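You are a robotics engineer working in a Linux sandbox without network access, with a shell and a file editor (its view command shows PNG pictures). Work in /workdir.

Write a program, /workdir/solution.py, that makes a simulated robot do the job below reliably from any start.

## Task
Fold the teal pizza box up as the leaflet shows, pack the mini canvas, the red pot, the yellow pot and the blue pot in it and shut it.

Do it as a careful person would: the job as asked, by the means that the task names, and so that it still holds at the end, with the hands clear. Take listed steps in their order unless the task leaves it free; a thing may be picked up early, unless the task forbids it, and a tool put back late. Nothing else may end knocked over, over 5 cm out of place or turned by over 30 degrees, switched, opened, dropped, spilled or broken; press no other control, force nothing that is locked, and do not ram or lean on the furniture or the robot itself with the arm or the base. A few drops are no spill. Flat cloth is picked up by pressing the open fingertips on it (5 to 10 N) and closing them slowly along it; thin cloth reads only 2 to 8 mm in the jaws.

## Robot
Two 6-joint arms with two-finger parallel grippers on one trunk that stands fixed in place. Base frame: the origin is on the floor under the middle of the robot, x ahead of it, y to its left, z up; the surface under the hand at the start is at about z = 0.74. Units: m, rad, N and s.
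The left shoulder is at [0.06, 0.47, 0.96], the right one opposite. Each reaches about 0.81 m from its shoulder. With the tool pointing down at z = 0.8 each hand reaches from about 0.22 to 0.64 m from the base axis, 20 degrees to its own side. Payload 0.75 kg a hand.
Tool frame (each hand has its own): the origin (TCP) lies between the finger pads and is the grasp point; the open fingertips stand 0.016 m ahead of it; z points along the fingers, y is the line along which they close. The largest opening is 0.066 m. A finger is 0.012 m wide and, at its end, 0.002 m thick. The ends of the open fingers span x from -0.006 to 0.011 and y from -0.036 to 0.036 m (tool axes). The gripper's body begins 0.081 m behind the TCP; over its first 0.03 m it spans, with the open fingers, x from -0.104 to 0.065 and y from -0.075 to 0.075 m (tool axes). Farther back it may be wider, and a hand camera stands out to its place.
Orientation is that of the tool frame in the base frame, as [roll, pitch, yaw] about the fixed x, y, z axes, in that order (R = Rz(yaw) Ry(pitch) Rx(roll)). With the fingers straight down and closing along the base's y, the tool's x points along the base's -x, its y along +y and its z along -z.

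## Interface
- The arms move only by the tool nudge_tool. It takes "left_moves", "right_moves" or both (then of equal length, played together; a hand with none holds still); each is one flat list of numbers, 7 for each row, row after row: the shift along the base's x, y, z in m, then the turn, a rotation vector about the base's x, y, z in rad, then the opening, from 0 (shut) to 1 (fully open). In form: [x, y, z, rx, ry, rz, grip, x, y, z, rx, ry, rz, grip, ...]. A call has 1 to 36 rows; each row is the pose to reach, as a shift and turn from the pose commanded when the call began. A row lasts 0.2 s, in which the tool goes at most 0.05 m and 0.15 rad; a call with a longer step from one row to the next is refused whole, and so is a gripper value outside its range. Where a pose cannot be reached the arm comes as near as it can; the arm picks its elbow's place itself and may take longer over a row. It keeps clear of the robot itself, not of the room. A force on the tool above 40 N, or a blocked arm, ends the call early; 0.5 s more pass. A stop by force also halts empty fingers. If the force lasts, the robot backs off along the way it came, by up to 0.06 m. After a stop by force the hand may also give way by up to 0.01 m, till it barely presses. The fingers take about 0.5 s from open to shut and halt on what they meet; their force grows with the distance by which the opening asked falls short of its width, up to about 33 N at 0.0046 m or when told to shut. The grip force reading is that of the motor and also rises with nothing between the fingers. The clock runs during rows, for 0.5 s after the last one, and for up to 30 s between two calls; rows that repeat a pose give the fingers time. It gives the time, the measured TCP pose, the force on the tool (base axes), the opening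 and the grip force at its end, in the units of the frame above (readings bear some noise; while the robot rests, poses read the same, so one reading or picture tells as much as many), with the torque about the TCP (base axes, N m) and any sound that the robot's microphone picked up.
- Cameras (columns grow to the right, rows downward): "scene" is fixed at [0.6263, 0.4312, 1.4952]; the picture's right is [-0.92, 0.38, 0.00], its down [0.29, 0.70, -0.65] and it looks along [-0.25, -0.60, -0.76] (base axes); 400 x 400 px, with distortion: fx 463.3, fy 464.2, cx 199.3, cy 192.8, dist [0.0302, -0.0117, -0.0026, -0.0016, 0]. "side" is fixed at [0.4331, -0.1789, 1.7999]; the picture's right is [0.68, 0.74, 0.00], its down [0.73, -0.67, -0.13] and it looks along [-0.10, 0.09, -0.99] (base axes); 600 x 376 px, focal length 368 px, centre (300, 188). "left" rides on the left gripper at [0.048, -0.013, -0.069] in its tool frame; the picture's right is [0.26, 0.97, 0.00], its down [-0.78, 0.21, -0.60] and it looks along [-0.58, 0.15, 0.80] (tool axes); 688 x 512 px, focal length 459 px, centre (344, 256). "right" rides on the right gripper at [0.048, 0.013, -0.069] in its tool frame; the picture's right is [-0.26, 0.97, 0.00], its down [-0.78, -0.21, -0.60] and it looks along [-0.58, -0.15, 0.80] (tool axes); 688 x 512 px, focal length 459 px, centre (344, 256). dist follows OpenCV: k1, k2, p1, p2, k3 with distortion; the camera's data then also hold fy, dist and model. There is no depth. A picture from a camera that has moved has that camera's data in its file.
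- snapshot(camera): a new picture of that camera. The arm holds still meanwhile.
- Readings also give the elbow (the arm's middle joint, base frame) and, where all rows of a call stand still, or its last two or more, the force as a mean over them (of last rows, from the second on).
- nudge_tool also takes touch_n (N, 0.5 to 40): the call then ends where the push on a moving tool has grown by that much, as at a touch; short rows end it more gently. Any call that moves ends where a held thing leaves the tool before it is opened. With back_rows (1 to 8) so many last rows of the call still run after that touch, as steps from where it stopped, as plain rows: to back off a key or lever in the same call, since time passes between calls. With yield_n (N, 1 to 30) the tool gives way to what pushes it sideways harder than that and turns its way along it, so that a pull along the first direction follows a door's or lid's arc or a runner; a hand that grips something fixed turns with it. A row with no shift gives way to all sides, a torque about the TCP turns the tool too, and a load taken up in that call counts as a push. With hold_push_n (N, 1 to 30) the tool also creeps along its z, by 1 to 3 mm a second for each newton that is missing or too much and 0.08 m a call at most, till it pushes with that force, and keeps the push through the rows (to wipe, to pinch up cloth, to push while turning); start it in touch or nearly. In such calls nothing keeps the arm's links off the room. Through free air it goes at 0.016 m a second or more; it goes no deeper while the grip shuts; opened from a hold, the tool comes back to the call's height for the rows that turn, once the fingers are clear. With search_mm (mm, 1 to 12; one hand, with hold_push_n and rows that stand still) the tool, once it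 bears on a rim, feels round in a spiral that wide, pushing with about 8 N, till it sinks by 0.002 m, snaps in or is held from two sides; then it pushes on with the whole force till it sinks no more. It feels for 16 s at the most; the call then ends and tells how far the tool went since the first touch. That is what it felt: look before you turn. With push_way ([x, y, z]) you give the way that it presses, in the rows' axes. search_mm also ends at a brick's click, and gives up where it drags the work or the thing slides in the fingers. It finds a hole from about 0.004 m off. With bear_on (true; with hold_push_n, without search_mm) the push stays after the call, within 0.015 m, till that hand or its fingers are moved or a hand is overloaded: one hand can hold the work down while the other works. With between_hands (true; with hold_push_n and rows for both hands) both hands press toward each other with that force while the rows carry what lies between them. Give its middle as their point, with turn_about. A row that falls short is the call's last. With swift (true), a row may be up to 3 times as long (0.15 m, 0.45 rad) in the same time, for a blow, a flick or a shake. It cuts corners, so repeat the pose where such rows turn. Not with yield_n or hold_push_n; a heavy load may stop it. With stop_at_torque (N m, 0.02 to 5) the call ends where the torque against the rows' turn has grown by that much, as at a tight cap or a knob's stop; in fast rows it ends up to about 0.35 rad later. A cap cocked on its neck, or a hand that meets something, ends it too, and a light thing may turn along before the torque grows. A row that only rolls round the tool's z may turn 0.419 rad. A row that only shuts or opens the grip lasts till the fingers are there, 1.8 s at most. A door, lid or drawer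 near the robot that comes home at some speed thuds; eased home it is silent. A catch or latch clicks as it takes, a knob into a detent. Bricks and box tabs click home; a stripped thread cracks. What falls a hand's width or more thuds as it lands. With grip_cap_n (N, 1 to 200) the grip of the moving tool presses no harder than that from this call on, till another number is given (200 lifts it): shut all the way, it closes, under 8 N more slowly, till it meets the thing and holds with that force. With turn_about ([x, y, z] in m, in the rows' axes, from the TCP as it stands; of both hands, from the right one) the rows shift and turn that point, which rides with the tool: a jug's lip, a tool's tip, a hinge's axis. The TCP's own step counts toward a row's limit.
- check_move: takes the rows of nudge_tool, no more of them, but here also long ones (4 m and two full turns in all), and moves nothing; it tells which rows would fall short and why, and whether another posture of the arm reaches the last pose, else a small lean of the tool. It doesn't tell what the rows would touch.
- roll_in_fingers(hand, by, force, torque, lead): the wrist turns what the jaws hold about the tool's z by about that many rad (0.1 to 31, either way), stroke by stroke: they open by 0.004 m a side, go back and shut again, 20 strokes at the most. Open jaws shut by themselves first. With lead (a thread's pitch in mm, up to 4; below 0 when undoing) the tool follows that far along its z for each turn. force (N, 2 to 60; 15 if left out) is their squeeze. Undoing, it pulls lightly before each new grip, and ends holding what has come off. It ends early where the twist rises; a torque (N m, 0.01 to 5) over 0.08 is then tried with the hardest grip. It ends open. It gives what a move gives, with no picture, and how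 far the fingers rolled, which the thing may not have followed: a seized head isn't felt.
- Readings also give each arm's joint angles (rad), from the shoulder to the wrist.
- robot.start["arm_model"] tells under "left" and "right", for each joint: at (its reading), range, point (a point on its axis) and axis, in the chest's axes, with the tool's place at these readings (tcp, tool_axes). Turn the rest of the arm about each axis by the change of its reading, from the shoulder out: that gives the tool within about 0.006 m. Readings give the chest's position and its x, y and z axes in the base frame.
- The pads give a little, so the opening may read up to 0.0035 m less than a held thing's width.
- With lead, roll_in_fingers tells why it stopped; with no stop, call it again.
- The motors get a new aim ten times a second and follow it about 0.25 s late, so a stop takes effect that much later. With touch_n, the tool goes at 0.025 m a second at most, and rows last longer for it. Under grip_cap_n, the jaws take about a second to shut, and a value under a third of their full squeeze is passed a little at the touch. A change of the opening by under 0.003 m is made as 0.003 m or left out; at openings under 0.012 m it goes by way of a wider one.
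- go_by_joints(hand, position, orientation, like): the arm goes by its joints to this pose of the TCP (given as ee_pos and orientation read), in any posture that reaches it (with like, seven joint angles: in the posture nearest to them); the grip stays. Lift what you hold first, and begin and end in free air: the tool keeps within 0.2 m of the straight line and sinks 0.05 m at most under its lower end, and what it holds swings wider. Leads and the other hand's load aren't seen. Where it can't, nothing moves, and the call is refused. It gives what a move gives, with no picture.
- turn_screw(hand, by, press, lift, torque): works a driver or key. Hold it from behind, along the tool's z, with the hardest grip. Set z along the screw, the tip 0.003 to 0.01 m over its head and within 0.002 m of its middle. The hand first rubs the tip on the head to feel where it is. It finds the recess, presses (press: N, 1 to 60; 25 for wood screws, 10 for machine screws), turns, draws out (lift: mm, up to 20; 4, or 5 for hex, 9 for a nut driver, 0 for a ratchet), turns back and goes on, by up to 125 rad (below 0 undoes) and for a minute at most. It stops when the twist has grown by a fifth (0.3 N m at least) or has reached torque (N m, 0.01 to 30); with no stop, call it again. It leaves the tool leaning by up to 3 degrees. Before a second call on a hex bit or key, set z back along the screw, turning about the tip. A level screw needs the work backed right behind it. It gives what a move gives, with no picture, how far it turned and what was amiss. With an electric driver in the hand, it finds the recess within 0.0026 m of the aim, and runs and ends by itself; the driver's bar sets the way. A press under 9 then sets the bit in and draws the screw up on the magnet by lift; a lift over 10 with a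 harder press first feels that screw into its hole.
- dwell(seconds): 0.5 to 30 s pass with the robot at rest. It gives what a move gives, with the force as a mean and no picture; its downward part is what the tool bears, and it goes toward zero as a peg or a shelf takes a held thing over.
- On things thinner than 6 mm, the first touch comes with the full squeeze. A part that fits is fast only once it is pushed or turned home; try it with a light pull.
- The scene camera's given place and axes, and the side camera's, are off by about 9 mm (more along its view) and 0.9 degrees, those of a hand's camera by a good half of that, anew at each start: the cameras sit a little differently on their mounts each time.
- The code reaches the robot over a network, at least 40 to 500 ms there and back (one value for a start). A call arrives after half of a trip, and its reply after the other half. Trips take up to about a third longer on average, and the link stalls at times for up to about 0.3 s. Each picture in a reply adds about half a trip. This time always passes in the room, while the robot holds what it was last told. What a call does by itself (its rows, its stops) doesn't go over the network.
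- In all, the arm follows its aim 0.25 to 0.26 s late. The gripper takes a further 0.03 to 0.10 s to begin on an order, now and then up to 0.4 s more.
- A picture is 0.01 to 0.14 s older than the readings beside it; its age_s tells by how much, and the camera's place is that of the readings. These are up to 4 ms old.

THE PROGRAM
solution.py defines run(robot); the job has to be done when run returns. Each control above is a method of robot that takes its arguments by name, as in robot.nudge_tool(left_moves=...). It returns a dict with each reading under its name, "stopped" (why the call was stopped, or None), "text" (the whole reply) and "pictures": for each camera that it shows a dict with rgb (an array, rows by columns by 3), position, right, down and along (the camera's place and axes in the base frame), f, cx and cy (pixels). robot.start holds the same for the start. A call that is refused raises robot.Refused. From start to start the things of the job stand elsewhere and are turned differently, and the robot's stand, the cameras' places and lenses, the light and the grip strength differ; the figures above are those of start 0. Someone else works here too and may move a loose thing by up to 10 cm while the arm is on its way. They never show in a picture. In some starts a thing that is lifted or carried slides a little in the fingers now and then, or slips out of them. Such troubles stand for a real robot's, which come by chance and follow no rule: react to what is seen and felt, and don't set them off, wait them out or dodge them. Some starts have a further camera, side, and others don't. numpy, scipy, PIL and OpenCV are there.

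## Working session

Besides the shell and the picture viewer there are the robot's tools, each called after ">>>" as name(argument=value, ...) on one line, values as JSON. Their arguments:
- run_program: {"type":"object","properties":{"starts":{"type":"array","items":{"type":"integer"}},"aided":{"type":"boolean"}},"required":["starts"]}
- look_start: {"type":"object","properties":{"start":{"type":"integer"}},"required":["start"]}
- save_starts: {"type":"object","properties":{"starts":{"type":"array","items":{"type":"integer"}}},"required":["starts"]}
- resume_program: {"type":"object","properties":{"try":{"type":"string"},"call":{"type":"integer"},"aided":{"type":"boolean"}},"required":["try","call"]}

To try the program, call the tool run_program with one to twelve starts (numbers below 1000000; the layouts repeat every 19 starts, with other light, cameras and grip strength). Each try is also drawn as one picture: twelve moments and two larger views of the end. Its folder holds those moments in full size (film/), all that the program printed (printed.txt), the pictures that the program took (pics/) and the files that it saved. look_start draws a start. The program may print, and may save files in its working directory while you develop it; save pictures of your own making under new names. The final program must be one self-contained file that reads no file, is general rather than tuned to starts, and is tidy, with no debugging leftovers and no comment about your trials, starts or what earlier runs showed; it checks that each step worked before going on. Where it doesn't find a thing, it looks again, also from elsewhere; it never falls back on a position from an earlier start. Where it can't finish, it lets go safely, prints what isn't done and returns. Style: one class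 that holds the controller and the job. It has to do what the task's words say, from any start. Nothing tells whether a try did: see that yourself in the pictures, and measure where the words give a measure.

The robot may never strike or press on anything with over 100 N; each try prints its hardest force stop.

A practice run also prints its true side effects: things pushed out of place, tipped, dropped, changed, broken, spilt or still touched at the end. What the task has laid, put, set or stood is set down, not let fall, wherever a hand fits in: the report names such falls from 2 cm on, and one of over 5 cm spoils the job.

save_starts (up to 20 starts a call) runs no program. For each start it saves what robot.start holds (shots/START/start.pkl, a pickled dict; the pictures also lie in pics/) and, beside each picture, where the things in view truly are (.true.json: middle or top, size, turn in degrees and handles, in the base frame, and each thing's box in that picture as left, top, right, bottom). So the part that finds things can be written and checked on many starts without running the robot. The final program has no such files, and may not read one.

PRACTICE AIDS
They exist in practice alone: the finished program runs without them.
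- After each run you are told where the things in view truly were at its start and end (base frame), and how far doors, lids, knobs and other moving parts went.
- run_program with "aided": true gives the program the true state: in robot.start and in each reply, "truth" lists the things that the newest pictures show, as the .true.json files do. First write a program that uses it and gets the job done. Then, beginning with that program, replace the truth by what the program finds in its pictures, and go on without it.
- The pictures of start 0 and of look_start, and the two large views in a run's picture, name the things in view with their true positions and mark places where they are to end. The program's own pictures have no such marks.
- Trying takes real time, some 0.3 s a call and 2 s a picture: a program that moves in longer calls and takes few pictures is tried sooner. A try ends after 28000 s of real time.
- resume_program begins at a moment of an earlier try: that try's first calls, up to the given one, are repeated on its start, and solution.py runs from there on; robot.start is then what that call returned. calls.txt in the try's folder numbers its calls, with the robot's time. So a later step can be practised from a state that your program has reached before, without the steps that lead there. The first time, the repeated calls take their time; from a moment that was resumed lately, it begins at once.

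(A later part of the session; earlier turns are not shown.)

```bash
cd /workdir; cat src/a_head.py; cat cvev.py
```

```text
"""Fold a pizza box from its flat blank, pack a canvas and three pots in it and shut it.

Lengths are in mm, forces in N and angles in degrees; only the arms' joint angles are in rad.
Poses are 4 x 4 matrices. The box frame lies under the middle of the base panel, with y toward
the lid. The tip frame has the tool's axes and lies midway between the ends of the fingers.

One Kalman filter holds the errors of the arms and cameras, the pose of the box and the angles
of its creases. Every picture updates it by fitting the edges of a jointed model of the blank.
"""
import re
from collections import namedtuple
from contextlib import suppress
from functools import partial
from itertools import cycle, islice
from types import SimpleNamespace

import cv2
import numpy as np
from scipy.spatial.distance import cdist
from scipy.spatial.transform import Rotation

X, Y, Z = np.eye(3)
TABLE = 740.0


# ------------------------------------------------------------------------------- geometry

def shift(vector):
    """Translation by a vector, or by each of an array of vectors."""
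    vector = np.asarray(vector, float)
    pose = np.tile(np.eye(4), vector.shape[:-1] + (1, 1))
    pose[..., :3, 3] = vector
    return pose


def spin(axis, angle=1.0):
    """Rotation about an axis by an angle, or by a rotation vector; takes arrays too."""
    vector = np.asarray(angle, float)[..., None] * axis
    pose = shift(np.zeros(vector.shape))
    turns = Rotation.from_rotvec(vector.reshape(-1, 3), degrees=True)
    pose[..., :3, :3] = turns.as_matrix().reshape(vector.shape + (3,))
    return pose


def rigid(six):
    """Pose from a shift and a rotation vector."""
    return shift(six[..., :3]) @ spin(six[..., 3:])


def about(point, axis, angle):
    """Rotation about a line through a point."""
    return shift(point) @ spin(axis, angle) @ shift(-np.asarray(point, float))


def carry(pose, points):
    """Points moved by a pose. An array of poses gives one set of points for each."""
    moved = np.asarray(points, float) @ np.swapaxes(pose[..., :3, :3], -1, -2)
    return moved + (pose[:3, 3] if pose.ndim == 2 else pose[..., None, :3, 3])


def difference(start, end):
    """Shift and rotation vector that lead from one pose to another, in the outer axes."""
    turn = Rotation.from_matrix(end[:3, :3] @ start[:3, :3].T).as_rotvec(degrees=True)
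    return end[:3, 3] - start[:3, 3], turn


def between(start, end, part):
    """The pose so far along the straight way from one pose to another."""
    offset, turn = difference(start, end)
    return shift(start[:3, 3] + offset * part) @ spin(turn, part) @ shift(-start[:3, 3]) @ start


def sin(angle):
    return np.sin(np.radians(angle))


def cos(angle):
    return np.cos(np.radians(angle))


def heading(angle):
    """Level unit vector that points this way."""
    return np.array([cos(angle), sin(angle), 0.0])


def bearing(vector):
    """The way a vector points, seen from above."""
    return np.degrees(np.arctan2(vector[1], vector[0]))


def wrap(angle):
    return (angle + 180) % 360 - 180


def length(vectors):
    return np.linalg.norm(vectors, axis=-1)


def inside(polygon, point, margin=0.0):
    """Whether a point, seen from above, lies so far inside a polygon."""
    return cv2.pointPolygonTest(np.float32(polygon), (float(point[0]), float(point[1])), True) >= margin


def laid(place):
    """Pose on the table from x, y and a turn; takes an array of places too."""
    place = np.asarray(place, float)
    return shift(place * (1, 1, 0) + TABLE * Z) @ spin(Z, place[..., 2])


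def gap(points, others):
    """Least distance between two sets of points, seen from above."""
    return cdist(np.atleast_2d(points)[:, :2], others[:, :2]).min(initial=np.inf)


def tool(look, lean=0.0, behind=0.0):
    """Fingers down, the camera looking along `look`, the wrist leaning toward `behind`."""
    return spin(np.cross(Z, heading(behind)), lean) @ spin(Z, look) @ spin(Y, 180)


def jaws(point, pointing, closing):
    """Pose of the tips at a point, from the way the fingers point and the line they close along."""
    pose = shift(point)
    pose[:3, :3] = np.c_[np.cross(closing, pointing), closing, pointing]
    return pose


# ------------------------------------------------------------------------------- the robot

SIDE = {'left': -1, 'right': 1}
OTHER = {'left': 'right', 'right': 'left'}
SHOULDER = {hand: np.array([60.0, -470.0 * side, 960.0]) for hand, side in SIDE.items()}
UPPER_ARM, ELBOW_BEND, FOREARM, WRIST_TO_TCP = 305.8, 0.1956, 300.1, 199.8
JOINT_LOW = np.array([-3.05, -1.81, 0.25, -3.05, 0.05, -3.05])
JOINT_HIGH = np.array([3.05, 1.22, 3.10, 3.05, 2.19, 3.05])
JOINT_STIFFNESS = np.array([43, 265, 227, 10, 37, 10]) * 1000.0
OPEN = 66.0
TIP = shift((4.0, 0.0, 14.7))
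CAMERA_MOUNT = {
    hand: np.array([[-0.2556 * side, -0.7757, -0.5768, 48.0],
                    [0.9668, -0.2050 * side, -0.1527 * side, 12.6 * side],
                    [0.0, -0.5968, 0.8024, -70.0],
                    [0.0, 0.0, 0.0, 1.0]]) for hand, side in SIDE.items()}
# Outline of one finger as its camera sees it, in the tip frame, y counted outward from its pad.
FINGER = np.array([(14.5, 19.5, -45), (4.8, 0.8, 0), (4.8, 0.3, 0), (-4.8, 0.3, 0), (-13.1, 0.3, -45)])

# Top and front of the beam that carries the arms and overhangs the table.
BEAM = [np.vstack([np.linspace((195, -600, 835), (195, 600, 835), 40),
                   np.linspace((x, 600, z), (x, -600, z), 40)]) for x, z in ((-200, 835), (195, 785))]
SIGHT = 28.0  # how far ahead of the fingers' line the camera sees past their ends
REST = {hand: np.array([310.0, -270.0 * side, 970.0]) for hand, side in SIDE.items()}
# Where the tips may hover: in front of the robot's beam and short of the back of the table.
AIRSPACE = [(260, 450), (540, 450), (540, -220), (350, -420), (260, -420)]

# A waypoint: pose of the tip frame, opening (None keeps it) and the wrench to exert there.
Aim = namedtuple('Aim', 'pose opening wrench', defaults=(None, np.zeros(6)))


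def arm_frames(hand, joints):
    """The frames of the six joints and of the TCP; takes an array of postures too."""
    side, q = SIDE[hand], np.moveaxis(np.degrees(joints), -1, 0)
    bend = np.degrees(ELBOW_BEND)
    frames = [shift(SHOULDER[hand]) @ spin(Z, side * q[0])]
    for link in (spin(Y, q[1] + bend), shift(UPPER_ARM * Z) @ spin(Y, q[2] - bend),
                 shift(FOREARM * Z) @ spin(Z, side * q[3]), spin(Y, q[4]), spin(Z, side * q[5]),
                 shift(WRIST_TO_TCP * Z)):
        frames.append(frames[-1] @ link)
    return frames


def arm_joints(hand, tcp):
    """The elbow-up posture for a pose of the TCP, or None if it lies too far away."""
    side = SIDE[hand]
    wrist = tcp[:3, 3] - WRIST_TO_TCP * tcp[:3, 2] - SHOULDER[hand]
    fold = (wrist @ wrist - UPPER_ARM ** 2 - FOREARM ** 2) / (2 * UPPER_ARM * FOREARM)
    if fold > 1:
        return None
    swing, elbow = np.arctan2(wrist[1], wrist[0]), np.arccos(fold)
    upper = (np.arctan2(length(wrist[:2]), wrist[2])
             - np.arctan2(FOREARM * np.sin(elbow), UPPER_ARM + FOREARM * fold))
    rest = (spin(Z, np.degrees(swing)) @ spin(Y, np.degrees(upper + elbow))).T @ tcp
    return np.array([side * swing, upper - ELBOW_BEND, elbow + ELBOW_BEND,
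                     side * np.arctan2(rest[1, 2], rest[0, 2]), np.arccos(min(rest[2, 2], 1)),
                     side * np.arctan2(rest[2, 1], -rest[2, 0])])


def joint_lag(hand, joints, wrench=np.zeros(6)):
    """How far the joints trail their command under gravity and a wrench on the TCP,
    and how much further friction holds them back."""
    frames = arm_frames(hand, joints)
    axes = np.array([frame[:3, k] for frame, k in zip(frames, (2, 1, 1, 2, 1, 2))])
    axes *= np.array([SIDE[hand], 1, 1, SIDE[hand], 1, SIDE[hand]])[:, None]
    origins = np.array([frame[:3, 3] for frame in frames[:6]])
    shoulder, elbow, wrist = origins[1:4]

    def torque(point, force):
        return (np.cross(point - origins, force) * axes).sum(1)

    weight = (torque(0.3 * shoulder + 0.7 * elbow, -7.8 * Z) * (np.arange(6) <= 1)
              + torque((elbow + wrist) / 2, -6.9 * Z) * (np.arange(6) <= 2)
              + torque(wrist + 80 * frames[5][:3, 2], -7.8 * Z)) / 1000
    sag = (np.array([0, 3.9, 0, 0, 0.5, 0]) + np.array([0, 2.3, 2.9, 14, 17, 0]) * weight) / 1000
    give = (torque(frames[6][:3, 3], wrench[:3]) + axes @ wrench[3:]) / JOINT_STIFFNESS
    friction = np.array([5, 3.5 + 1.1 * abs(weight[1]), 7.5, 2.5, 2.3, 4.6]) / 1000
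    return give - sag, friction


def within_hand(points, opening, margin):
    """Which of these points of the tip frame lie within a margin of the fingers or the gripper."""
    x, y, depth = np.moveaxis(points * (1, 1, -1), -1, 0)
    fingers = (depth > -margin) & (abs(x) < 6 + depth / 4 + margin) & (abs(y) < opening / 2 + 0.42 * depth + margin)
    body = (depth > 95 - margin) & (abs(x + 23) < 85 + margin) & (abs(y) < 75 + margin)
    return (fingers & (depth < 95) | body) & (depth < 260)


def finger_outline(opening, side):
    """Corners of one finger's outline in the tip frame."""
    return (FINGER + Y * opening / 2) * (1, side, 1)


# ------------------------------------------------------------------------------- the blank

# A panel turns about the line through `hinge`, lifting the edge that lies `outward` of it.
Panel = namedtuple('Panel', 'parent hinge outward outline')
HALF_CARD = 1.4
SIDE_HINGE, EAR_HINGE, END_HINGE, WALL, ROOF, WING_HINGE, LID = 86.5, 88.3, 91.5, 51.3, 6.9, 82.0, 173.1


def blank_panels():
    """The panels of the flat blank in the box frame, each after the one it hangs on."""
    def both(half):
        return half + [(-x, y) for x, y in reversed(half)]

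    panels = {
        'base': Panel(None, None, None, both([(86.5, -91.5), (86.5, 91.5)])),
        'front wall': Panel('base', -91.5 * Y, -Y, both([(87.8, -142.5), (87.8, -91.5)])),
        'wall top': Panel('front wall', -142.5 * Y, -Y, both([(83.5, -149.4), (83.5, -142.5)])),
        'inner wall': Panel('wall top', -149.4 * Y, -Y, both(
            [(30, -199), (31, -201.7), (63, -201.7), (64, -199), (81, -199), (83.4, -149.4)])),
        'back wall': Panel('base', 91.5 * Y, Y, both([(86.5, 91.5), (86.5, 142.8)])),
        'lid': Panel('back wall', 142.8 * Y, Y, both([(82.3, 142.8), (82.3, 315.9)])),
        'flap': Panel('lid', 315.9 * Y, Y, both([(77.5, 315.9), (65.5, 358)]))}
    side = [(86.5, -88.3), (137.8, -88.3), (137.8, 88.3), (86.5, 88.3)]
    ear = [(89.5, 88.3), (136, 88.3), (136, 127.5), (126, 148), (89.5, 148)]
    wing = [(82.3, 150.5), (90, 152), (100, 158.5), (108, 168), (125, 198.5), (125, 293), (82.3, 312)]
    for name, x in (('left', -1), ('right', 1)):
        panels[f'{name} side'] = Panel('base', SIDE_HINGE * x * X, x * X, np.multiply(side, (x, 1)))
        panels[f'{name} wing'] = Panel('lid', WING_HINGE * x * X, x * X, np.multiply(wing, (x, 1)))
        for end, y in (('front', -1), ('back', 1)):
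            panels[f'{name} {end} ear'] = Panel(f'{name} side', EAR_HINGE * y * Y, y * Y,
                                                np.multiply(ear, (x, y)))
    return panels


PANELS = blank_panels()
SLOTS = [np.multiply([(29, -86.5), (65.7, -86.5), (65.7, -82), (29, -82)], (x, 1)) for x in (-1, 1)]
CHART_CORNER, CHART_SCALE = np.array([-150, -215]), 4


def blank_chart():
    """Raster of the flat blank that holds each panel's number, and -1 where there is no card."""
    chart = np.full((590 * CHART_SCALE, 300 * CHART_SCALE), -1, np.int16)
    shapes = [(k, panel.outline) for k, panel in enumerate(PANELS.values())]
    for number, outline in shapes + [(-1, slot) for slot in SLOTS]:
        cv2.fillPoly(chart, [np.int32(np.round((outline - CHART_CORNER) * CHART_SCALE))], number)
    return chart


CHART = blank_chart()


def panel_at(points):
    """Number of the panel at points of the flat blank."""
    cells = np.clip((points[..., :2] - CHART_CORNER) * CHART_SCALE + 0.5, 0, np.flip(CHART.shape) - 1)
    return CHART[cells[..., 1].astype(int), cells[..., 0].astype(int)]


def blank_edges(spacing):
    """Points along all edges of the panels, with their outward normals and panel numbers."""
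    rings = [(k, np.array(panel.outline, float), 1) for k, panel in enumerate(PANELS.values())]
    rows = []
    for number, ring, sense in rings + [(0, slot, -1) for slot in SLOTS]:
        sense *= np.sign(cv2.contourArea(np.float32(ring), oriented=True))
        for start, end in zip(ring, np.roll(ring, -1, 0)):
            count = round(length(end - start) / spacing)
            normal = sense * np.cross([*(end - start), 0], Z) / length(end - start)
            rows += [(*(start + (end - start) * (k + 0.5) / count), 0, *normal, number)
                     for k in range(count)]
    rows = np.array(rows)
    points, normals = rows[:, :3], rows[:, 3:6]
    return SimpleNamespace(points=points, normals=normals, panel=rows[:, 6].astype(int),
                           cut=panel_at(points + normals) < 0)


def blank_dots(spacing):
    """An even grid of points on the flat blank, with their panel numbers."""
    x, y = np.mgrid[-135:136:spacing, -195:356:spacing].reshape(2, -1)
    points = np.c_[x, y, 0 * x].astype(float)
    points = points[panel_at(points) >= 0]
    return SimpleNamespace(points=points, panel=panel_at(points))


def blank_rings(spacing):
    """Each panel's outline with corners added, so that it can be drawn from close by."""
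    rings = []
    for panel in PANELS.values():
        ring = np.c_[panel.outline, np.zeros(len(panel.outline))]
        rings.append(np.vstack([np.linspace(start, end, int(length(end - start) / spacing) + 1, False)
                                for start, end in zip(ring, np.roll(ring, -1, 0))]))
    return rings


EDGES, DOTS, RINGS = blank_edges(4), blank_dots(15), blank_rings(40)

# Layout of the filter's state. A hand has six joint offsets, a shift of its shoulder and the
# error of its camera's mount; a fixed camera has the error of its pose. JITTER is the part of
# the error that belongs to one picture alone. BOX holds x, y, z, two tilts and the turn.
ERRORS = {'left': slice(0, 15), 'right': slice(15, 30), 'scene': slice(30, 36), 'side': slice(36, 42)}
JITTER, BOX, PLACE, LEVEL = slice(42, 48), slice(48, 54), [48, 49, 53], slice(50, 53)
CREASE = {name: 54 + k for k, name in enumerate(list(PANELS)[1:])}
STATE_SIZE = 54 + len(CREASE)


def box_pose(states):
    box = states[..., BOX]
    return shift(box[..., :3]) @ spin(Z, box[..., 5]) @ spin(X, box[..., 3]) @ spin(Y, box[..., 4])


def panel_poses(states):
    """For each panel, the pose that takes its middle plane from the flat blank into the room."""
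    poses = {'base': box_pose(states) @ shift(HALF_CARD * Z)}
    for name, index in CREASE.items():
        panel = PANELS[name]
        poses[name] = poses[panel.parent] @ about(panel.hinge, np.cross(panel.outward, Z),
                                                  states[..., index])
    return np.stack(list(poses.values()), -3)


def on_panels(poses, panels, points):
    """Points of the flat blank, each moved with its panel."""
    chosen = poses[..., panels, :3, :]
    return (chosen[..., :3] @ points[..., None])[..., 0] + chosen[..., 3]


def first_face(poses, eye, points):
    """How far along the line of sight to each point (1 is at the point) card is first met."""
    inverse = np.linalg.inv(poses)
    start = carry(inverse, eye[None])
    way = carry(inverse, points) - start
    far = (np.sign(start[..., 2]) * HALF_CARD - start[..., 2]) / (way[..., 2] + 1e-9)
    hit = (far > 0) & (panel_at(start + far[..., None] * way) == np.arange(len(poses))[:, None])
    return np.where(hit, far, np.inf).min(0)


# ------------------------------------------------------------------------------- pictures

def project(picture, points):
    """Pixels of points that are given in the camera's own axes."""
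    depth = np.maximum(points[..., 2], 5.0)
    x, y = points[..., 0] / depth, points[..., 1] / depth
    if 'dist' in picture:
        k1, k2, p1, p2, k3 = picture['dist']
        r2 = np.minimum(x * x + y * y, 1.0)
        gain = 1 + r2 * (k1 + r2 * (k2 + r2 * k3))
        x, y = (x * gain + 2 * p1 * x * y + p2 * (r2 + 2 * x * x),
                y * gain + 2 * p2 * x * y + p1 * (r2 + 2 * y * y))
    return np.stack([picture['f'] * x + picture['cx'],
                     picture.get('fy', picture['f']) * y + picture['cy']], -1)


def sample(image, pixels):
    """Values of an image at an array of pixels; zero outside it."""
    flat = np.float32(np.clip(pixels, -9, 9999)).reshape(-1, 2)
    padded = np.resize(flat, (len(flat) // 1000 + 1, 1000, 2))
    values = cv2.remap(image, padded, None, cv2.INTER_LINEAR).reshape(-1, *image.shape[2:])
    return values[:len(flat)].reshape(pixels.shape[:-1] + image.shape[2:])


def tealness(rgb, shade=0.0):
    """About 0.4 on the card, 0 on grey things and below 0 on wood and on the cut edges.

    In deep shadow the card shows no hue; `shade` lets such darkness count for it.
    """
    red, green, blue = np.moveaxis(cv2.GaussianBlur(np.float32(rgb), (0, 0), 0.8), -1, 0)
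    return (green - red + shade - np.maximum(blue - 1.2 * green, 0)) / (green + red + 8)


# The things to pack, in their order: width, the opening read when it is held, height, points that
# cover it, and a pot's colour (as the logarithm of red, green and blue against its white rim).
Thing = namedtuple('Thing', 'width grip height points colour')
POT = np.array([radius * heading(angle) for radius in (8, 20.5) for angle in range(0, 360, 30)])
CANVAS, FLOWER = np.mgrid[-26:26:6j, -38:38:8j, 0:1].reshape(3, -1).T, 6.5 * Y
THINGS = {'mini canvas': Thing(52, 46, 18, CANVAS, None), 'red pot': Thing(41, 40, 20, POT, (0, -0.9, -1)),
          'yellow pot': Thing(41, 40, 20, POT, (0, -0.3, -1)), 'blue pot': Thing(41, 40, 20, POT, (-1, -0.6, 0))}


def spot_pot(top, usable, colour):
    """Find a disc of this colour in a white ring, in a top view with 1 mm to the pixel."""
    light = np.log(cv2.GaussianBlur(top, (0, 0), 0.8) + 10)
    ways = np.array([heading(angle)[:2] for angle in range(0, 360, 20)])
    bright = cv2.morphologyEx(light.min(-1), cv2.MORPH_TOPHAT, np.ones((7, 7), np.uint8))
    hoop = np.float32(abs(length(np.mgrid[-21:22, -21:22].T) - 19) < 1.5)
    likely = cv2.filter2D(np.minimum(bright, 0.12), -1, hoop) * usable
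    cells = np.argwhere(likely >= max(np.quantile(likely, 0.99), 1e-3))
    if not len(cells):
        return 0.0, np.zeros(2, int), 0.0
    disc, ring, outside = (sample(light, np.flip(cells[:, None] + radius * ways, -1)) for radius in (15, 19, 23.5))
    tint = (disc - ring).mean(1)
    tint -= tint.mean(-1, keepdims=True)
    wanted = np.subtract(colour, np.mean(colour))
    alike = tint @ wanted > cos(20) * length(tint) * length(wanted)
    white = np.ptp(ring.mean(1), axis=-1) < 0.6
    inner = np.sort((ring - disc)[..., np.argmin(colour)])[:, 2:7].mean(1)
    outer = np.sort((ring - outside).max(-1))[:, 7:12].mean(1)
    score = np.minimum(inner / 0.075, outer / 0.1) * alike * white
    best = np.argmax(inner * (score >= score.max() / 2))
    return score.max(), cells[best], 0.0


def painting(spacing):
    """Points of the painting, a dark flower before a sunset, with their brightness and two tints."""
    x, y = np.mgrid[-22:23:spacing, -32:33:spacing].reshape(2, -1)
    knots, radius = (-34, -12, 0, 12, 24, 35), length(np.c_[x, y] - FLOWER[:2])
    shades = np.c_[np.interp(y, knots, (0, 0, 0, -0.15, -0.45, -0.55)) + np.interp(radius, (5, 8), (-1.4, 0)),
                   np.interp(y, knots, (-0.9, -0.26, 0.14, 0.36, 0.48, 0.52))
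                   + np.interp(radius, (4, 8, 16, 20), (-1, -0.55, -0.26, 0)),
                   np.interp(y, knots, (0.32, 0.56, 0.7, 0.66, 0.17, -0.07))]
    return np.c_[x, y, 0 * x], (shades - shades.mean(0)) / shades.std(0)


def spot_canvas(top, usable):
    """Find the painting and its turn in a top view with 1 mm to the pixel."""
    light = np.log(cv2.GaussianBlur(top, (0, 0), 1) + 10) @ np.float32([(1, 0, 1), (1, -1, -1), (1, 1, 0)])
    spots = cv2.GaussianBlur(light[..., 0], (0, 0), 9) - cv2.GaussianBlur(light[..., 0], (0, 0), 4)
    peaks = np.argwhere((spots == cv2.dilate(spots, np.ones((9, 9)))) & usable & (spots > 0.2))
    if not len(peaks):
        return 0.0, np.zeros(2, int), 0.0
    for spacing, turns in ((4, np.arange(0, 360, 10)), (2, np.arange(-14, 15, 2))):
        points, shades = painting(spacing)
        poses = shift(np.c_[peaks, 0 * peaks[:, 0]])[:, None] @ spin(Z, turns + (turn if spacing == 2 else 0))
        poses = poses.reshape(-1, 4, 4) @ shift(-FLOWER)
        seen = sample(light, carry(poses, points)[..., 1::-1])
        scores = ((seen * shades).mean(1) / (seen.std(1) + 0.01)).prod(1)
        best = poses[scores.argmax()]
        turn, peaks = bearing(best[:, 0]), carry(best, FLOWER)[:2] + np.mgrid[-1:2, -1:2].reshape(2, -1).T
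    return scores.max() / 0.45, np.clip(best[:2, 3].round().astype(int), 0, np.array(usable.shape) - 1), turn


# ------------------------------------------------------------------------------- the workplace

# Places of the box (x, y, turn) at which both arms can do each part of the job.
FOR_SIDES, FOR_FRONT, FOR_LID, FOR_PACKING = (400, -70, 168), (370, -30, 180), (390, -10, 165), (410, 20, 165)
# Between these places the lid swings past the robot's pillar without touching it.
DETOUR = (395, -240, 25), (395, -240, 92)
# The part of the room that is table however the robot stands to it.
SURELY_TABLE = [(285, -430), (285, -12), (595, 250), (680, 165), (680, -120), (400, -430)]
# The part of it in which a hand that presses on the blank keeps off the leaflet.
PRESSABLE = [(285, -420), (285, -12), (500, 165), (570, 165), (570, -230), (390, -420)]
# Views that cover the table: the hand, the point it looks at and the way it looks.
OUTLOOKS = [('left', 480, 300, -100), ('left', 310, 300, -70), ('left', 520, -20, -60), ('left', 500, 290, 0),
            ('left', 640, 150, -10), ('left', 400, 380, 20), ('left', 400, 60, -70), ('left', 250, 340, -130),
            ('right', 550, -70, 10), ('left', 520, 130, -20), ('right', 400, -180, -30)]
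# Points on the small panels, where a fingertip can steer the flat blank.
HANDLES = np.array([(side * x, y, 0.0) for side in (-1, 1) for x, y in (
    (45, -175), (112, -118), (112, -60), (112, 0), (112, 60), (112, 118), (35, 117), (103, 240), (40, 336))])

FRONT_EDGE = -93 * Y
FLAP_GRIP = jaws(328 * Y, -Y, Z)
BACK_OFF, OVER_WALL, OVER_THINGS = 80.0, 62.0, 33.0
# How the lid may stand once it has been pushed over: sprung back, ajar or shut.
LID_STATES = [{'back wall': wall, 'lid': lid, 'flap': flap}
              for wall, lid, flap in ((54, 10, 70), (54, 50, 72), (84, 78, 88), (88, 93, 86))]
# Where in the box each thing goes, clear of the walls by the width of a finger.
BERTHS = {'mini canvas': (27, 30), 'red pot': (-36, 36), 'yellow pot': (-34, -38), 'blue pot': (34, -42)}


class Setback(Exception):
    """A move or a step did not go as planned; it may be tried again."""
from jd import *
out=pickle.load(open('v/cv.pkl','rb')); vis={(p[0],p[1]):p[2] for p in pickle.load(open('v/cvp.pkl','rb'))}; o=Off(); R=[]; t0=time.time()
for d,i,v in out:
    t=v['truth']['mini canvas']; v=dict(v,picture=dict(v['picture'],rgb=cv2.imdecode(v['jpg'],1))); o.mean=v['mean']; o.cov=v['cov']; w=o.mk(v)
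    sc,p=o.spot(w,'mini canvas'); e=p[:2,3]-np.array(t['centre'][:2])*1000
    R.append((d[5:],i,sc,length(e),wrap(bearing(p[:,0])-t['yaw']),vis.get((d,i),0)))
print((time.time()-t0)/len(R))
T=[r for r in R if r[3]<20]; F=[r for r in R if r[3]>=20]
print('true visible',np.sort([r[2] for r in T if r[5]])[[0,1,2,3,5,10,30,60]].round(2),len([r for r in T if r[5]]),len(vis))
print('true other',np.sort([r[2] for r in T if not r[5]]).round(2))
print('false',[(r[0],r[1],round(r[2],2),round(r[3])) for r in sorted(F,key=lambda r:-r[2])[:6]])
print('missed',[(r[0],r[1],round(r[2],2),round(r[5])) for r in F if r[5]])
N=np.array([r[3:5] for r in T if 0<r[5]<260]); print('turn err',N[:,1].mean(),N[:,1].std(),abs(N[:,1]).max(),'pos',N[:,0].mean(),N[:,0].max())
```

```bash
cd /workdir; cat ed.py; cat src/c_see.py
```

```text
def sub(f,*pairs):
    f='/workdir/src/'+f+'.py' if '.' not in f else f
    s=open(f).read()
    for a,b in pairs:
        if isinstance(a,tuple):
            i=s.index(a[0]); a=s[i:s.index(a[1],i) if a[1] else None]
        assert s.count(a)==1,(f,a,s.count(a)); s=s.replace(a,b)
    open(f,'w').write(s)

    # --------------------------------------------------------------------------- the filter

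    def assume(self, place, value, spread):
        """Replace what is known of a part of the state."""
        index = np.atleast_1d(np.arange(STATE_SIZE)[place])
        self.cov[index, :] = self.cov[:, index] = 0
        self.mean[index] = value
        self.cov[index, index] = np.square(spread)

    def disturb(self, distance, turn):
        """Allow for the box having slid on the table."""
        self.cov[PLACE, PLACE] += np.square([distance, distance, turn])

    def expect(self, angles, spread):
        for name, angle in angles.items():
            self.assume(CREASE[name], angle, spread)

    def angle(self, name):
        return self.mean[CREASE[name]]

    def doubt(self, name):
        return np.sqrt(self.cov[CREASE[name], CREASE[name]])

    def view(self, camera, reply=None):
        """A picture, with its teal parts and the parts that the hand's own fingers leave free."""
        picture = (reply or self.call('snapshot', camera=camera))['pictures'][camera]
        view = SimpleNamespace(camera=camera, picture=picture, teal=tealness(picture['rgb']),
                               card=tealness(picture['rgb'], 4))
        if camera in SIDE:
            view.joints, view.opening = self.joints(camera), self.width(camera)
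        self.mask_robot(view)
        return view

    def mask_robot(self, view):
        """Mark the pixels that the robot's beam and the camera's own hand leave free."""
        view.free = np.zeros(view.teal.shape, np.float32)
        view.free[2:-2, 2:-2] = 1
        for face in BEAM:
            cv2.fillPoly(view.free, [np.int32(np.clip(self.pixels(view, face), -9000, 9000))], 0)
        if view.camera in SIDE:
            errors = np.sqrt(np.diag(self.cov)[ERRORS[view.camera]][9:12])
            for side in (-1, 1):
                outline = finger_outline(view.opening, side)
                outline[[0, 4]] += (outline[[0, 4]] - outline[[1, 3]]) * 0.4
                pixels = np.int32(project(view.picture, carry(self.tip_in_camera(view, self.mean), outline)))
                cv2.fillConvexPoly(view.free, cv2.convexHull(pixels), 0)
                cv2.polylines(view.free, [pixels], False, 0, int(14 + 12 * errors.min()))

    def tip_in_camera(self, view, states):
        mount = CAMERA_MOUNT[view.camera] @ rigid(states[..., ERRORS[view.camera]][..., 9:])
        return np.linalg.inv(mount) @ TIP

    def camera_pose(self, view, states):
        errors = states[..., ERRORS[view.camera]]
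        if view.camera in SIDE:
            return (self.tcp(view.camera, view.joints, states) @ rigid(states[..., JITTER])
                    @ CAMERA_MOUNT[view.camera] @ rigid(errors[..., 9:]))
        picture, given = view.picture, np.eye(4)
        given[:3] = np.c_[picture['right'], picture['down'], picture['along'], picture['position'] * 1000]
        return given @ rigid(errors)

    def pixels(self, view, points):
        """Where points of the room show in a picture."""
        return project(view.picture, carry(np.linalg.inv(self.camera_pose(view, self.mean)), points))

    def panels_in_camera(self, view, states):
        return np.linalg.inv(self.camera_pose(view, states))[..., None, :, :] @ panel_poses(states)

    def evidence(self, view):
        """For each pixel, how much it speaks for card (1) or against it (-1)."""
        dark = view.picture['rgb'].max(-1) < 60
        against = np.where(view.teal < -0.06, 1.0, np.where(dark, 0.1, 0.4))
        return np.float32(np.where(view.teal > 0.1, 1.0, -against) * view.free)

    def silhouettes(self, view, states, shrink):
        """The box as the picture would show it in each of these states, drawn small."""
        poses = self.panels_in_camera(view, states)
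        rings = [np.int32(np.clip(project(view.picture, carry(poses[:, k], ring)), -4000, 4000) * 16 / shrink - 6)
                 for k, ring in enumerate(RINGS)]
        for outlines in zip(*rings):
            drawing = np.zeros(np.array(view.teal.shape) // shrink, np.uint8)
            for outline in outlines:
                cv2.fillPoly(drawing, [outline], 1, shift=4)
            yield drawing

    def visible_edges(self, view, state):
        """Pairs of points along the edges where card should show against something else."""
        poses = self.panels_in_camera(view, state)
        eye = np.linalg.inv(poses)[EDGES.panel, :3, 3]
        points = EDGES.points + np.sign(eye[:, 2:]) * HALF_CARD * Z
        sight = (eye - points) / length(eye - points)[:, None]
        probe = np.maximum(length(eye - points) * 2.5 / view.picture['f'], 1)[:, None] * EDGES.normals
        inside, outside = (first_face(poses, np.zeros(3), on_panels(poses, EDGES.panel, points + probe * k))
                           for k in (-1, 1))
        cut_shows = EDGES.cut & ((sight * EDGES.normals).sum(1) * 2 * HALF_CARD > length(probe))
        seen = on_panels(poses, EDGES.panel, points)
        keep = ((abs(inside - 1) < 0.01) & (abs(sight[:, 2]) > 0.25) & (seen[:, 2] > 40)
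                & (np.isinf(outside) | cut_shows & (outside > 1.02))
                & (sample(view.free, project(view.picture, seen)) > 0.99))
        along = np.cross(Z, EDGES.normals) * np.sign(eye[:, 2:])
        return EDGES.panel[keep], np.stack([points, points + along])[:, keep]

    def edge_offsets(self, view, pixels, normals, radius, card):
        """How far along each normal the nearest strong end of the teal lies, and how strong it is."""
        offsets = np.arange(-np.ceil(radius.max()) - 3, np.ceil(radius.max()) + 4)
        line = pixels[:, None] + normals[:, None] * offsets[:, None]
        teal = sample(view.card, line)
        inner, outer = teal[:, :-4], teal[:, 4:]
        strength = np.clip((inner - outer) / 0.3, 0, None) * (inner > 0.08) * (outer < 0.08)
        if card:
            free = sample(view.free, line)
            strength *= free[:, :-4] * free[:, 4:] * np.clip(0.3 - outer / 0.06, 0.3, 1)
        drop = np.maximum(teal[:, 1:-3] - teal[:, 3:-1], 0)
        offsets = offsets[2:-2]
        score = np.minimum(strength, 1) * drop * np.exp(-np.square(offsets / radius[:, None]))
        best = np.clip((score * (abs(offsets) <= radius[:, None])).argmax(1), 1, len(offsets) - 2)
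        rows, near = np.arange(len(pixels))[:, None], best[:, None] + (-1, 0, 1)
        weights = np.square(drop[rows, near]) + 1e-9
        found = (offsets[near] * weights).sum(1) / weights.sum(1)
        return found, np.minimum(strength[rows[:, 0], best], 1) * (abs(found) <= radius)

    def root(self):
        """Matrix that turns independent unit errors into errors of the state."""
        values, vectors = np.linalg.eigh(self.cov)
        return (vectors * np.sqrt(np.abs(values)))[:, values > 1e-10]

    def fit_edges(self, view, edges_of, root, guess, card=True):
        """Fit edges of the model to a picture. Gives the state, its covariance and the match."""
        radius = None
        for _ in range(9):
            state = self.mean + root @ guess
            place, noise = edges_of(state)
            if len(noise) < 12:
                return None
            ends = project(view.picture, place(state))
            normals = (ends[1] - ends[0])[:, ::-1] * (-1, 1)
            normals /= length(normals)[:, None] + 1e-9
            moved = project(view.picture, place(state + 0.01 * root.T))[:, 0]
            slopes = ((moved - ends[0]) * normals).sum(-1).T / 0.01
            radius = (min(2.5 * np.percentile(length(slopes), 90), 20 if card else 70)
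                      if radius is None else radius * 0.7)
            reach = np.clip(3 * length(slopes), 4, max(radius, 4))
            found, strength = self.edge_offsets(view, ends[0], normals, reach, card)
            target = found + slopes @ guess
            for scale in (1, 0.5, 0.3):
                miss = target - slopes @ guess
                weights = strength / (1 + np.square(miss / (reach * scale))) ** 2 / np.square(noise)
                information = np.eye(len(guess)) + slopes.T @ (slopes * weights[:, None])
                guess = np.linalg.solve(information, slopes.T @ (weights * target))
        matched = (strength > 0.15) & (abs(target - slopes @ guess) < 2.5)
        return SimpleNamespace(mean=self.mean + root @ guess, cov=root @ np.linalg.solve(information, root.T),
                               matched=matched.sum(), share=matched.mean(), surprise=length(guess))

    def fit_outline(self, view, root):
        """Search the likely states for one whose silhouette covers the teal of the picture."""
        def dots(states):
            seen = on_panels(self.panels_in_camera(view, states), DOTS.panel, DOTS.points)
            return project(view.picture, seen)

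        pixels = dots(self.mean)
        shown = sample(view.free, pixels) > 0
        slopes = (dots(self.mean + 0.01 * root.T) - pixels)[:, shown].reshape(root.shape[1], -1) / 0.01
        ways, sizes, _ = np.linalg.svd(slopes / np.sqrt(shown.sum() + 1), full_matrices=False)
        ways = ways[:, sizes > 1.5]
        if not ways.size:
            return np.zeros(root.shape[1])
        shrink = 4 if view.camera in SIDE else 2
        evidence = cv2.resize(self.evidence(view), np.flip(view.teal.shape) // shrink, interpolation=cv2.INTER_AREA)
        random = np.random.default_rng(0)
        centre, spread = np.zeros(ways.shape[1]), np.eye(ways.shape[1]) * 1.5
        for _ in range(9):
            trials = np.vstack([centre, random.multivariate_normal(centre, spread, 160)])
            drawings = self.silhouettes(view, self.mean + trials @ (root @ ways).T, shrink)
            scores = np.array([np.vdot(evidence, drawing) for drawing in drawings]) - 6 * length(trials) ** 2
            best = trials[np.argsort(-scores)[:20]]
            spread = 0.15 * spread + 0.85 * (best - centre).T @ (best - centre) / len(best)
            centre = best.mean(0)
        return ways @ centre

    def absorb(self, view):
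        """Update the state from the box's edges in a picture. Gives how well they fitted."""
        def edges_of(state):
            panels, ends = self.visible_edges(view, state)

            def place(states):
                return on_panels(self.panels_in_camera(view, states)[..., None, :, :, :], panels, ends)
            return place, np.hypot(1.5 * view.picture['f'] / length(place(state)[0]), 1.5)

        self.assume(JITTER, 0, [0.7] * 3 + [0.2] * 3)
        root = self.root()
        fits = [self.fit_edges(view, edges_of, root, guess)
                for guess in (np.zeros(root.shape[1]), self.fit_outline(view, root))]
        fit = max(filter(None, fits), key=lambda fit: fit.matched - fit.surprise ** 2 / 2, default=None)
        fitted = fit is not None and fit.matched >= 20 and fit.share > 0.5
        if fitted:
            self.mean, self.cov = fit.mean, fit.cov
        self.assume(JITTER, 0, 0)
        return fit.matched * fit.share if fitted else 0

    def absorb_fingers(self, view):
        """Learn how the camera sits from the open fingers, once card has shown all round them."""
        arm = self.arms[view.camera]
        if arm.sighted or view.opening < OPEN - 1:
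            return
        arm.backdrop = np.maximum(arm.backdrop, view.teal)
        ends = []
        for side in (-1, 1):
            corners = finger_outline(view.opening, side)
            for start, end, reach in ((1, 0, 0.5), (2, 3, 1), (3, 4, 0.5)):
                way = corners[end] - corners[start]
                points = corners[start] + np.linspace(0.1, 0.9, 10)[:, None] * way * reach
                ends.append([points, points + way / length(way) * side * (start - end)])
        ends = np.concatenate(ends, 1)

        def place(states):
            return carry(self.tip_in_camera(view, states)[..., None, :, :], ends)

        root = self.root()
        fit = self.fit_edges(SimpleNamespace(picture=view.picture, card=arm.backdrop),
                             lambda state: (place, np.full(ends.shape[1], 3.0)), root,
                             np.zeros(root.shape[1]), card=False)
        if fit.share > 0.8:
            self.mean, self.cov, arm.sighted = fit.mean, fit.cov, True
            self.mask_robot(view)

    def search_box(self, views, centre, spans):
        """The likeliest places and turns of the box, folded as it is believed to be."""
        state = self.mean.copy()
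        state[BOX] = 0
        dots = on_panels(panel_poses(state), DOTS.panel, DOTS.points)[::2]
        maps = [cv2.GaussianBlur(self.evidence(view), (0, 0), 3) for view in views]

        def ranked(middle, reach, steps):
            axes = (mid + np.arange(-span, span + 1, step) for mid, span, step in zip(middle, reach, steps))
            grid = np.stack(np.meshgrid(*axes), -1).reshape(-1, 3)
            scores = []
            for part in np.array_split(grid, len(grid) // 500 + 1):
                points = carry(laid(part), dots)
                scores += list(sum(sample(evidence, self.pixels(view, points)).mean(1)
                                   for view, evidence in zip(views, maps)))
            return grid[np.argsort(scores)[::-1]]

        places, rest = [], ranked(centre, spans, (20, 20, 8))
        while len(rest) and len(places) < 4:
            places.append(ranked(rest[0], (20, 20, 8), (5, 5, 2))[0])
            rest = rest[abs(wrap(rest[:, 2] - rest[0, 2])) > 28]
        return places

    def suppose_box(self, place):
        self.assume(BOX, (place[0], place[1], TABLE, 0, 0, place[2]), (25, 25, 0.3, 0.05, 0.05, 6))

    def choose(self, guesses, views, least):
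        """Adopt the guess that fits the pictures best, if those of the hands fit so well at least."""
        before, outcomes = (self.mean, self.cov), []
        for guess in guesses:
            self.mean, self.cov = before[0].copy(), before[1].copy()
            guess()
            fits = [self.absorb(view) * (view.camera in SIDE) for view in views]
            outcomes.append((sum(fits), self.mean, self.cov))
        fit, *after = max(outcomes, key=lambda outcome: outcome[0])
        self.mean, self.cov = after if fit > least else before
        return fit > least

    def choose_place(self, places, views):
        return self.choose([partial(self.suppose_box, place) for place in places], views, 40 * len(views))

    def spot(self, view, name, near=None):
        """How well a thing shows in a picture (from 1 up it does), and the pose of its top."""
        thing = THINGS[name]
        low, size = ((190, -280), (540, 780)) if near is None else (near[:2] - 130, (260, 260))
        x, y = np.mgrid[:size[0], :size[1]] + np.reshape(low, (2, 1, 1))
        points = np.stack([x, y, np.full(x.shape, TABLE + thing.height)], -1)
        pixels = self.pixels(view, points)
        top = sample(np.float32(view.picture['rgb']), pixels)
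        sharp = length(points - self.camera_pose(view, self.mean)[:3, 3]) < 1.2 * view.picture['f']
        usable = cv2.distanceTransform(np.uint8(sample(view.free, pixels) * sharp > 0.9), cv2.DIST_L2, 3) > 18
        score, cell, turn = spot_pot(top, usable, thing.colour) if thing.colour else spot_canvas(top, usable)
        return score, shift(points[tuple(cell)]) @ spin(Z, turn)
```

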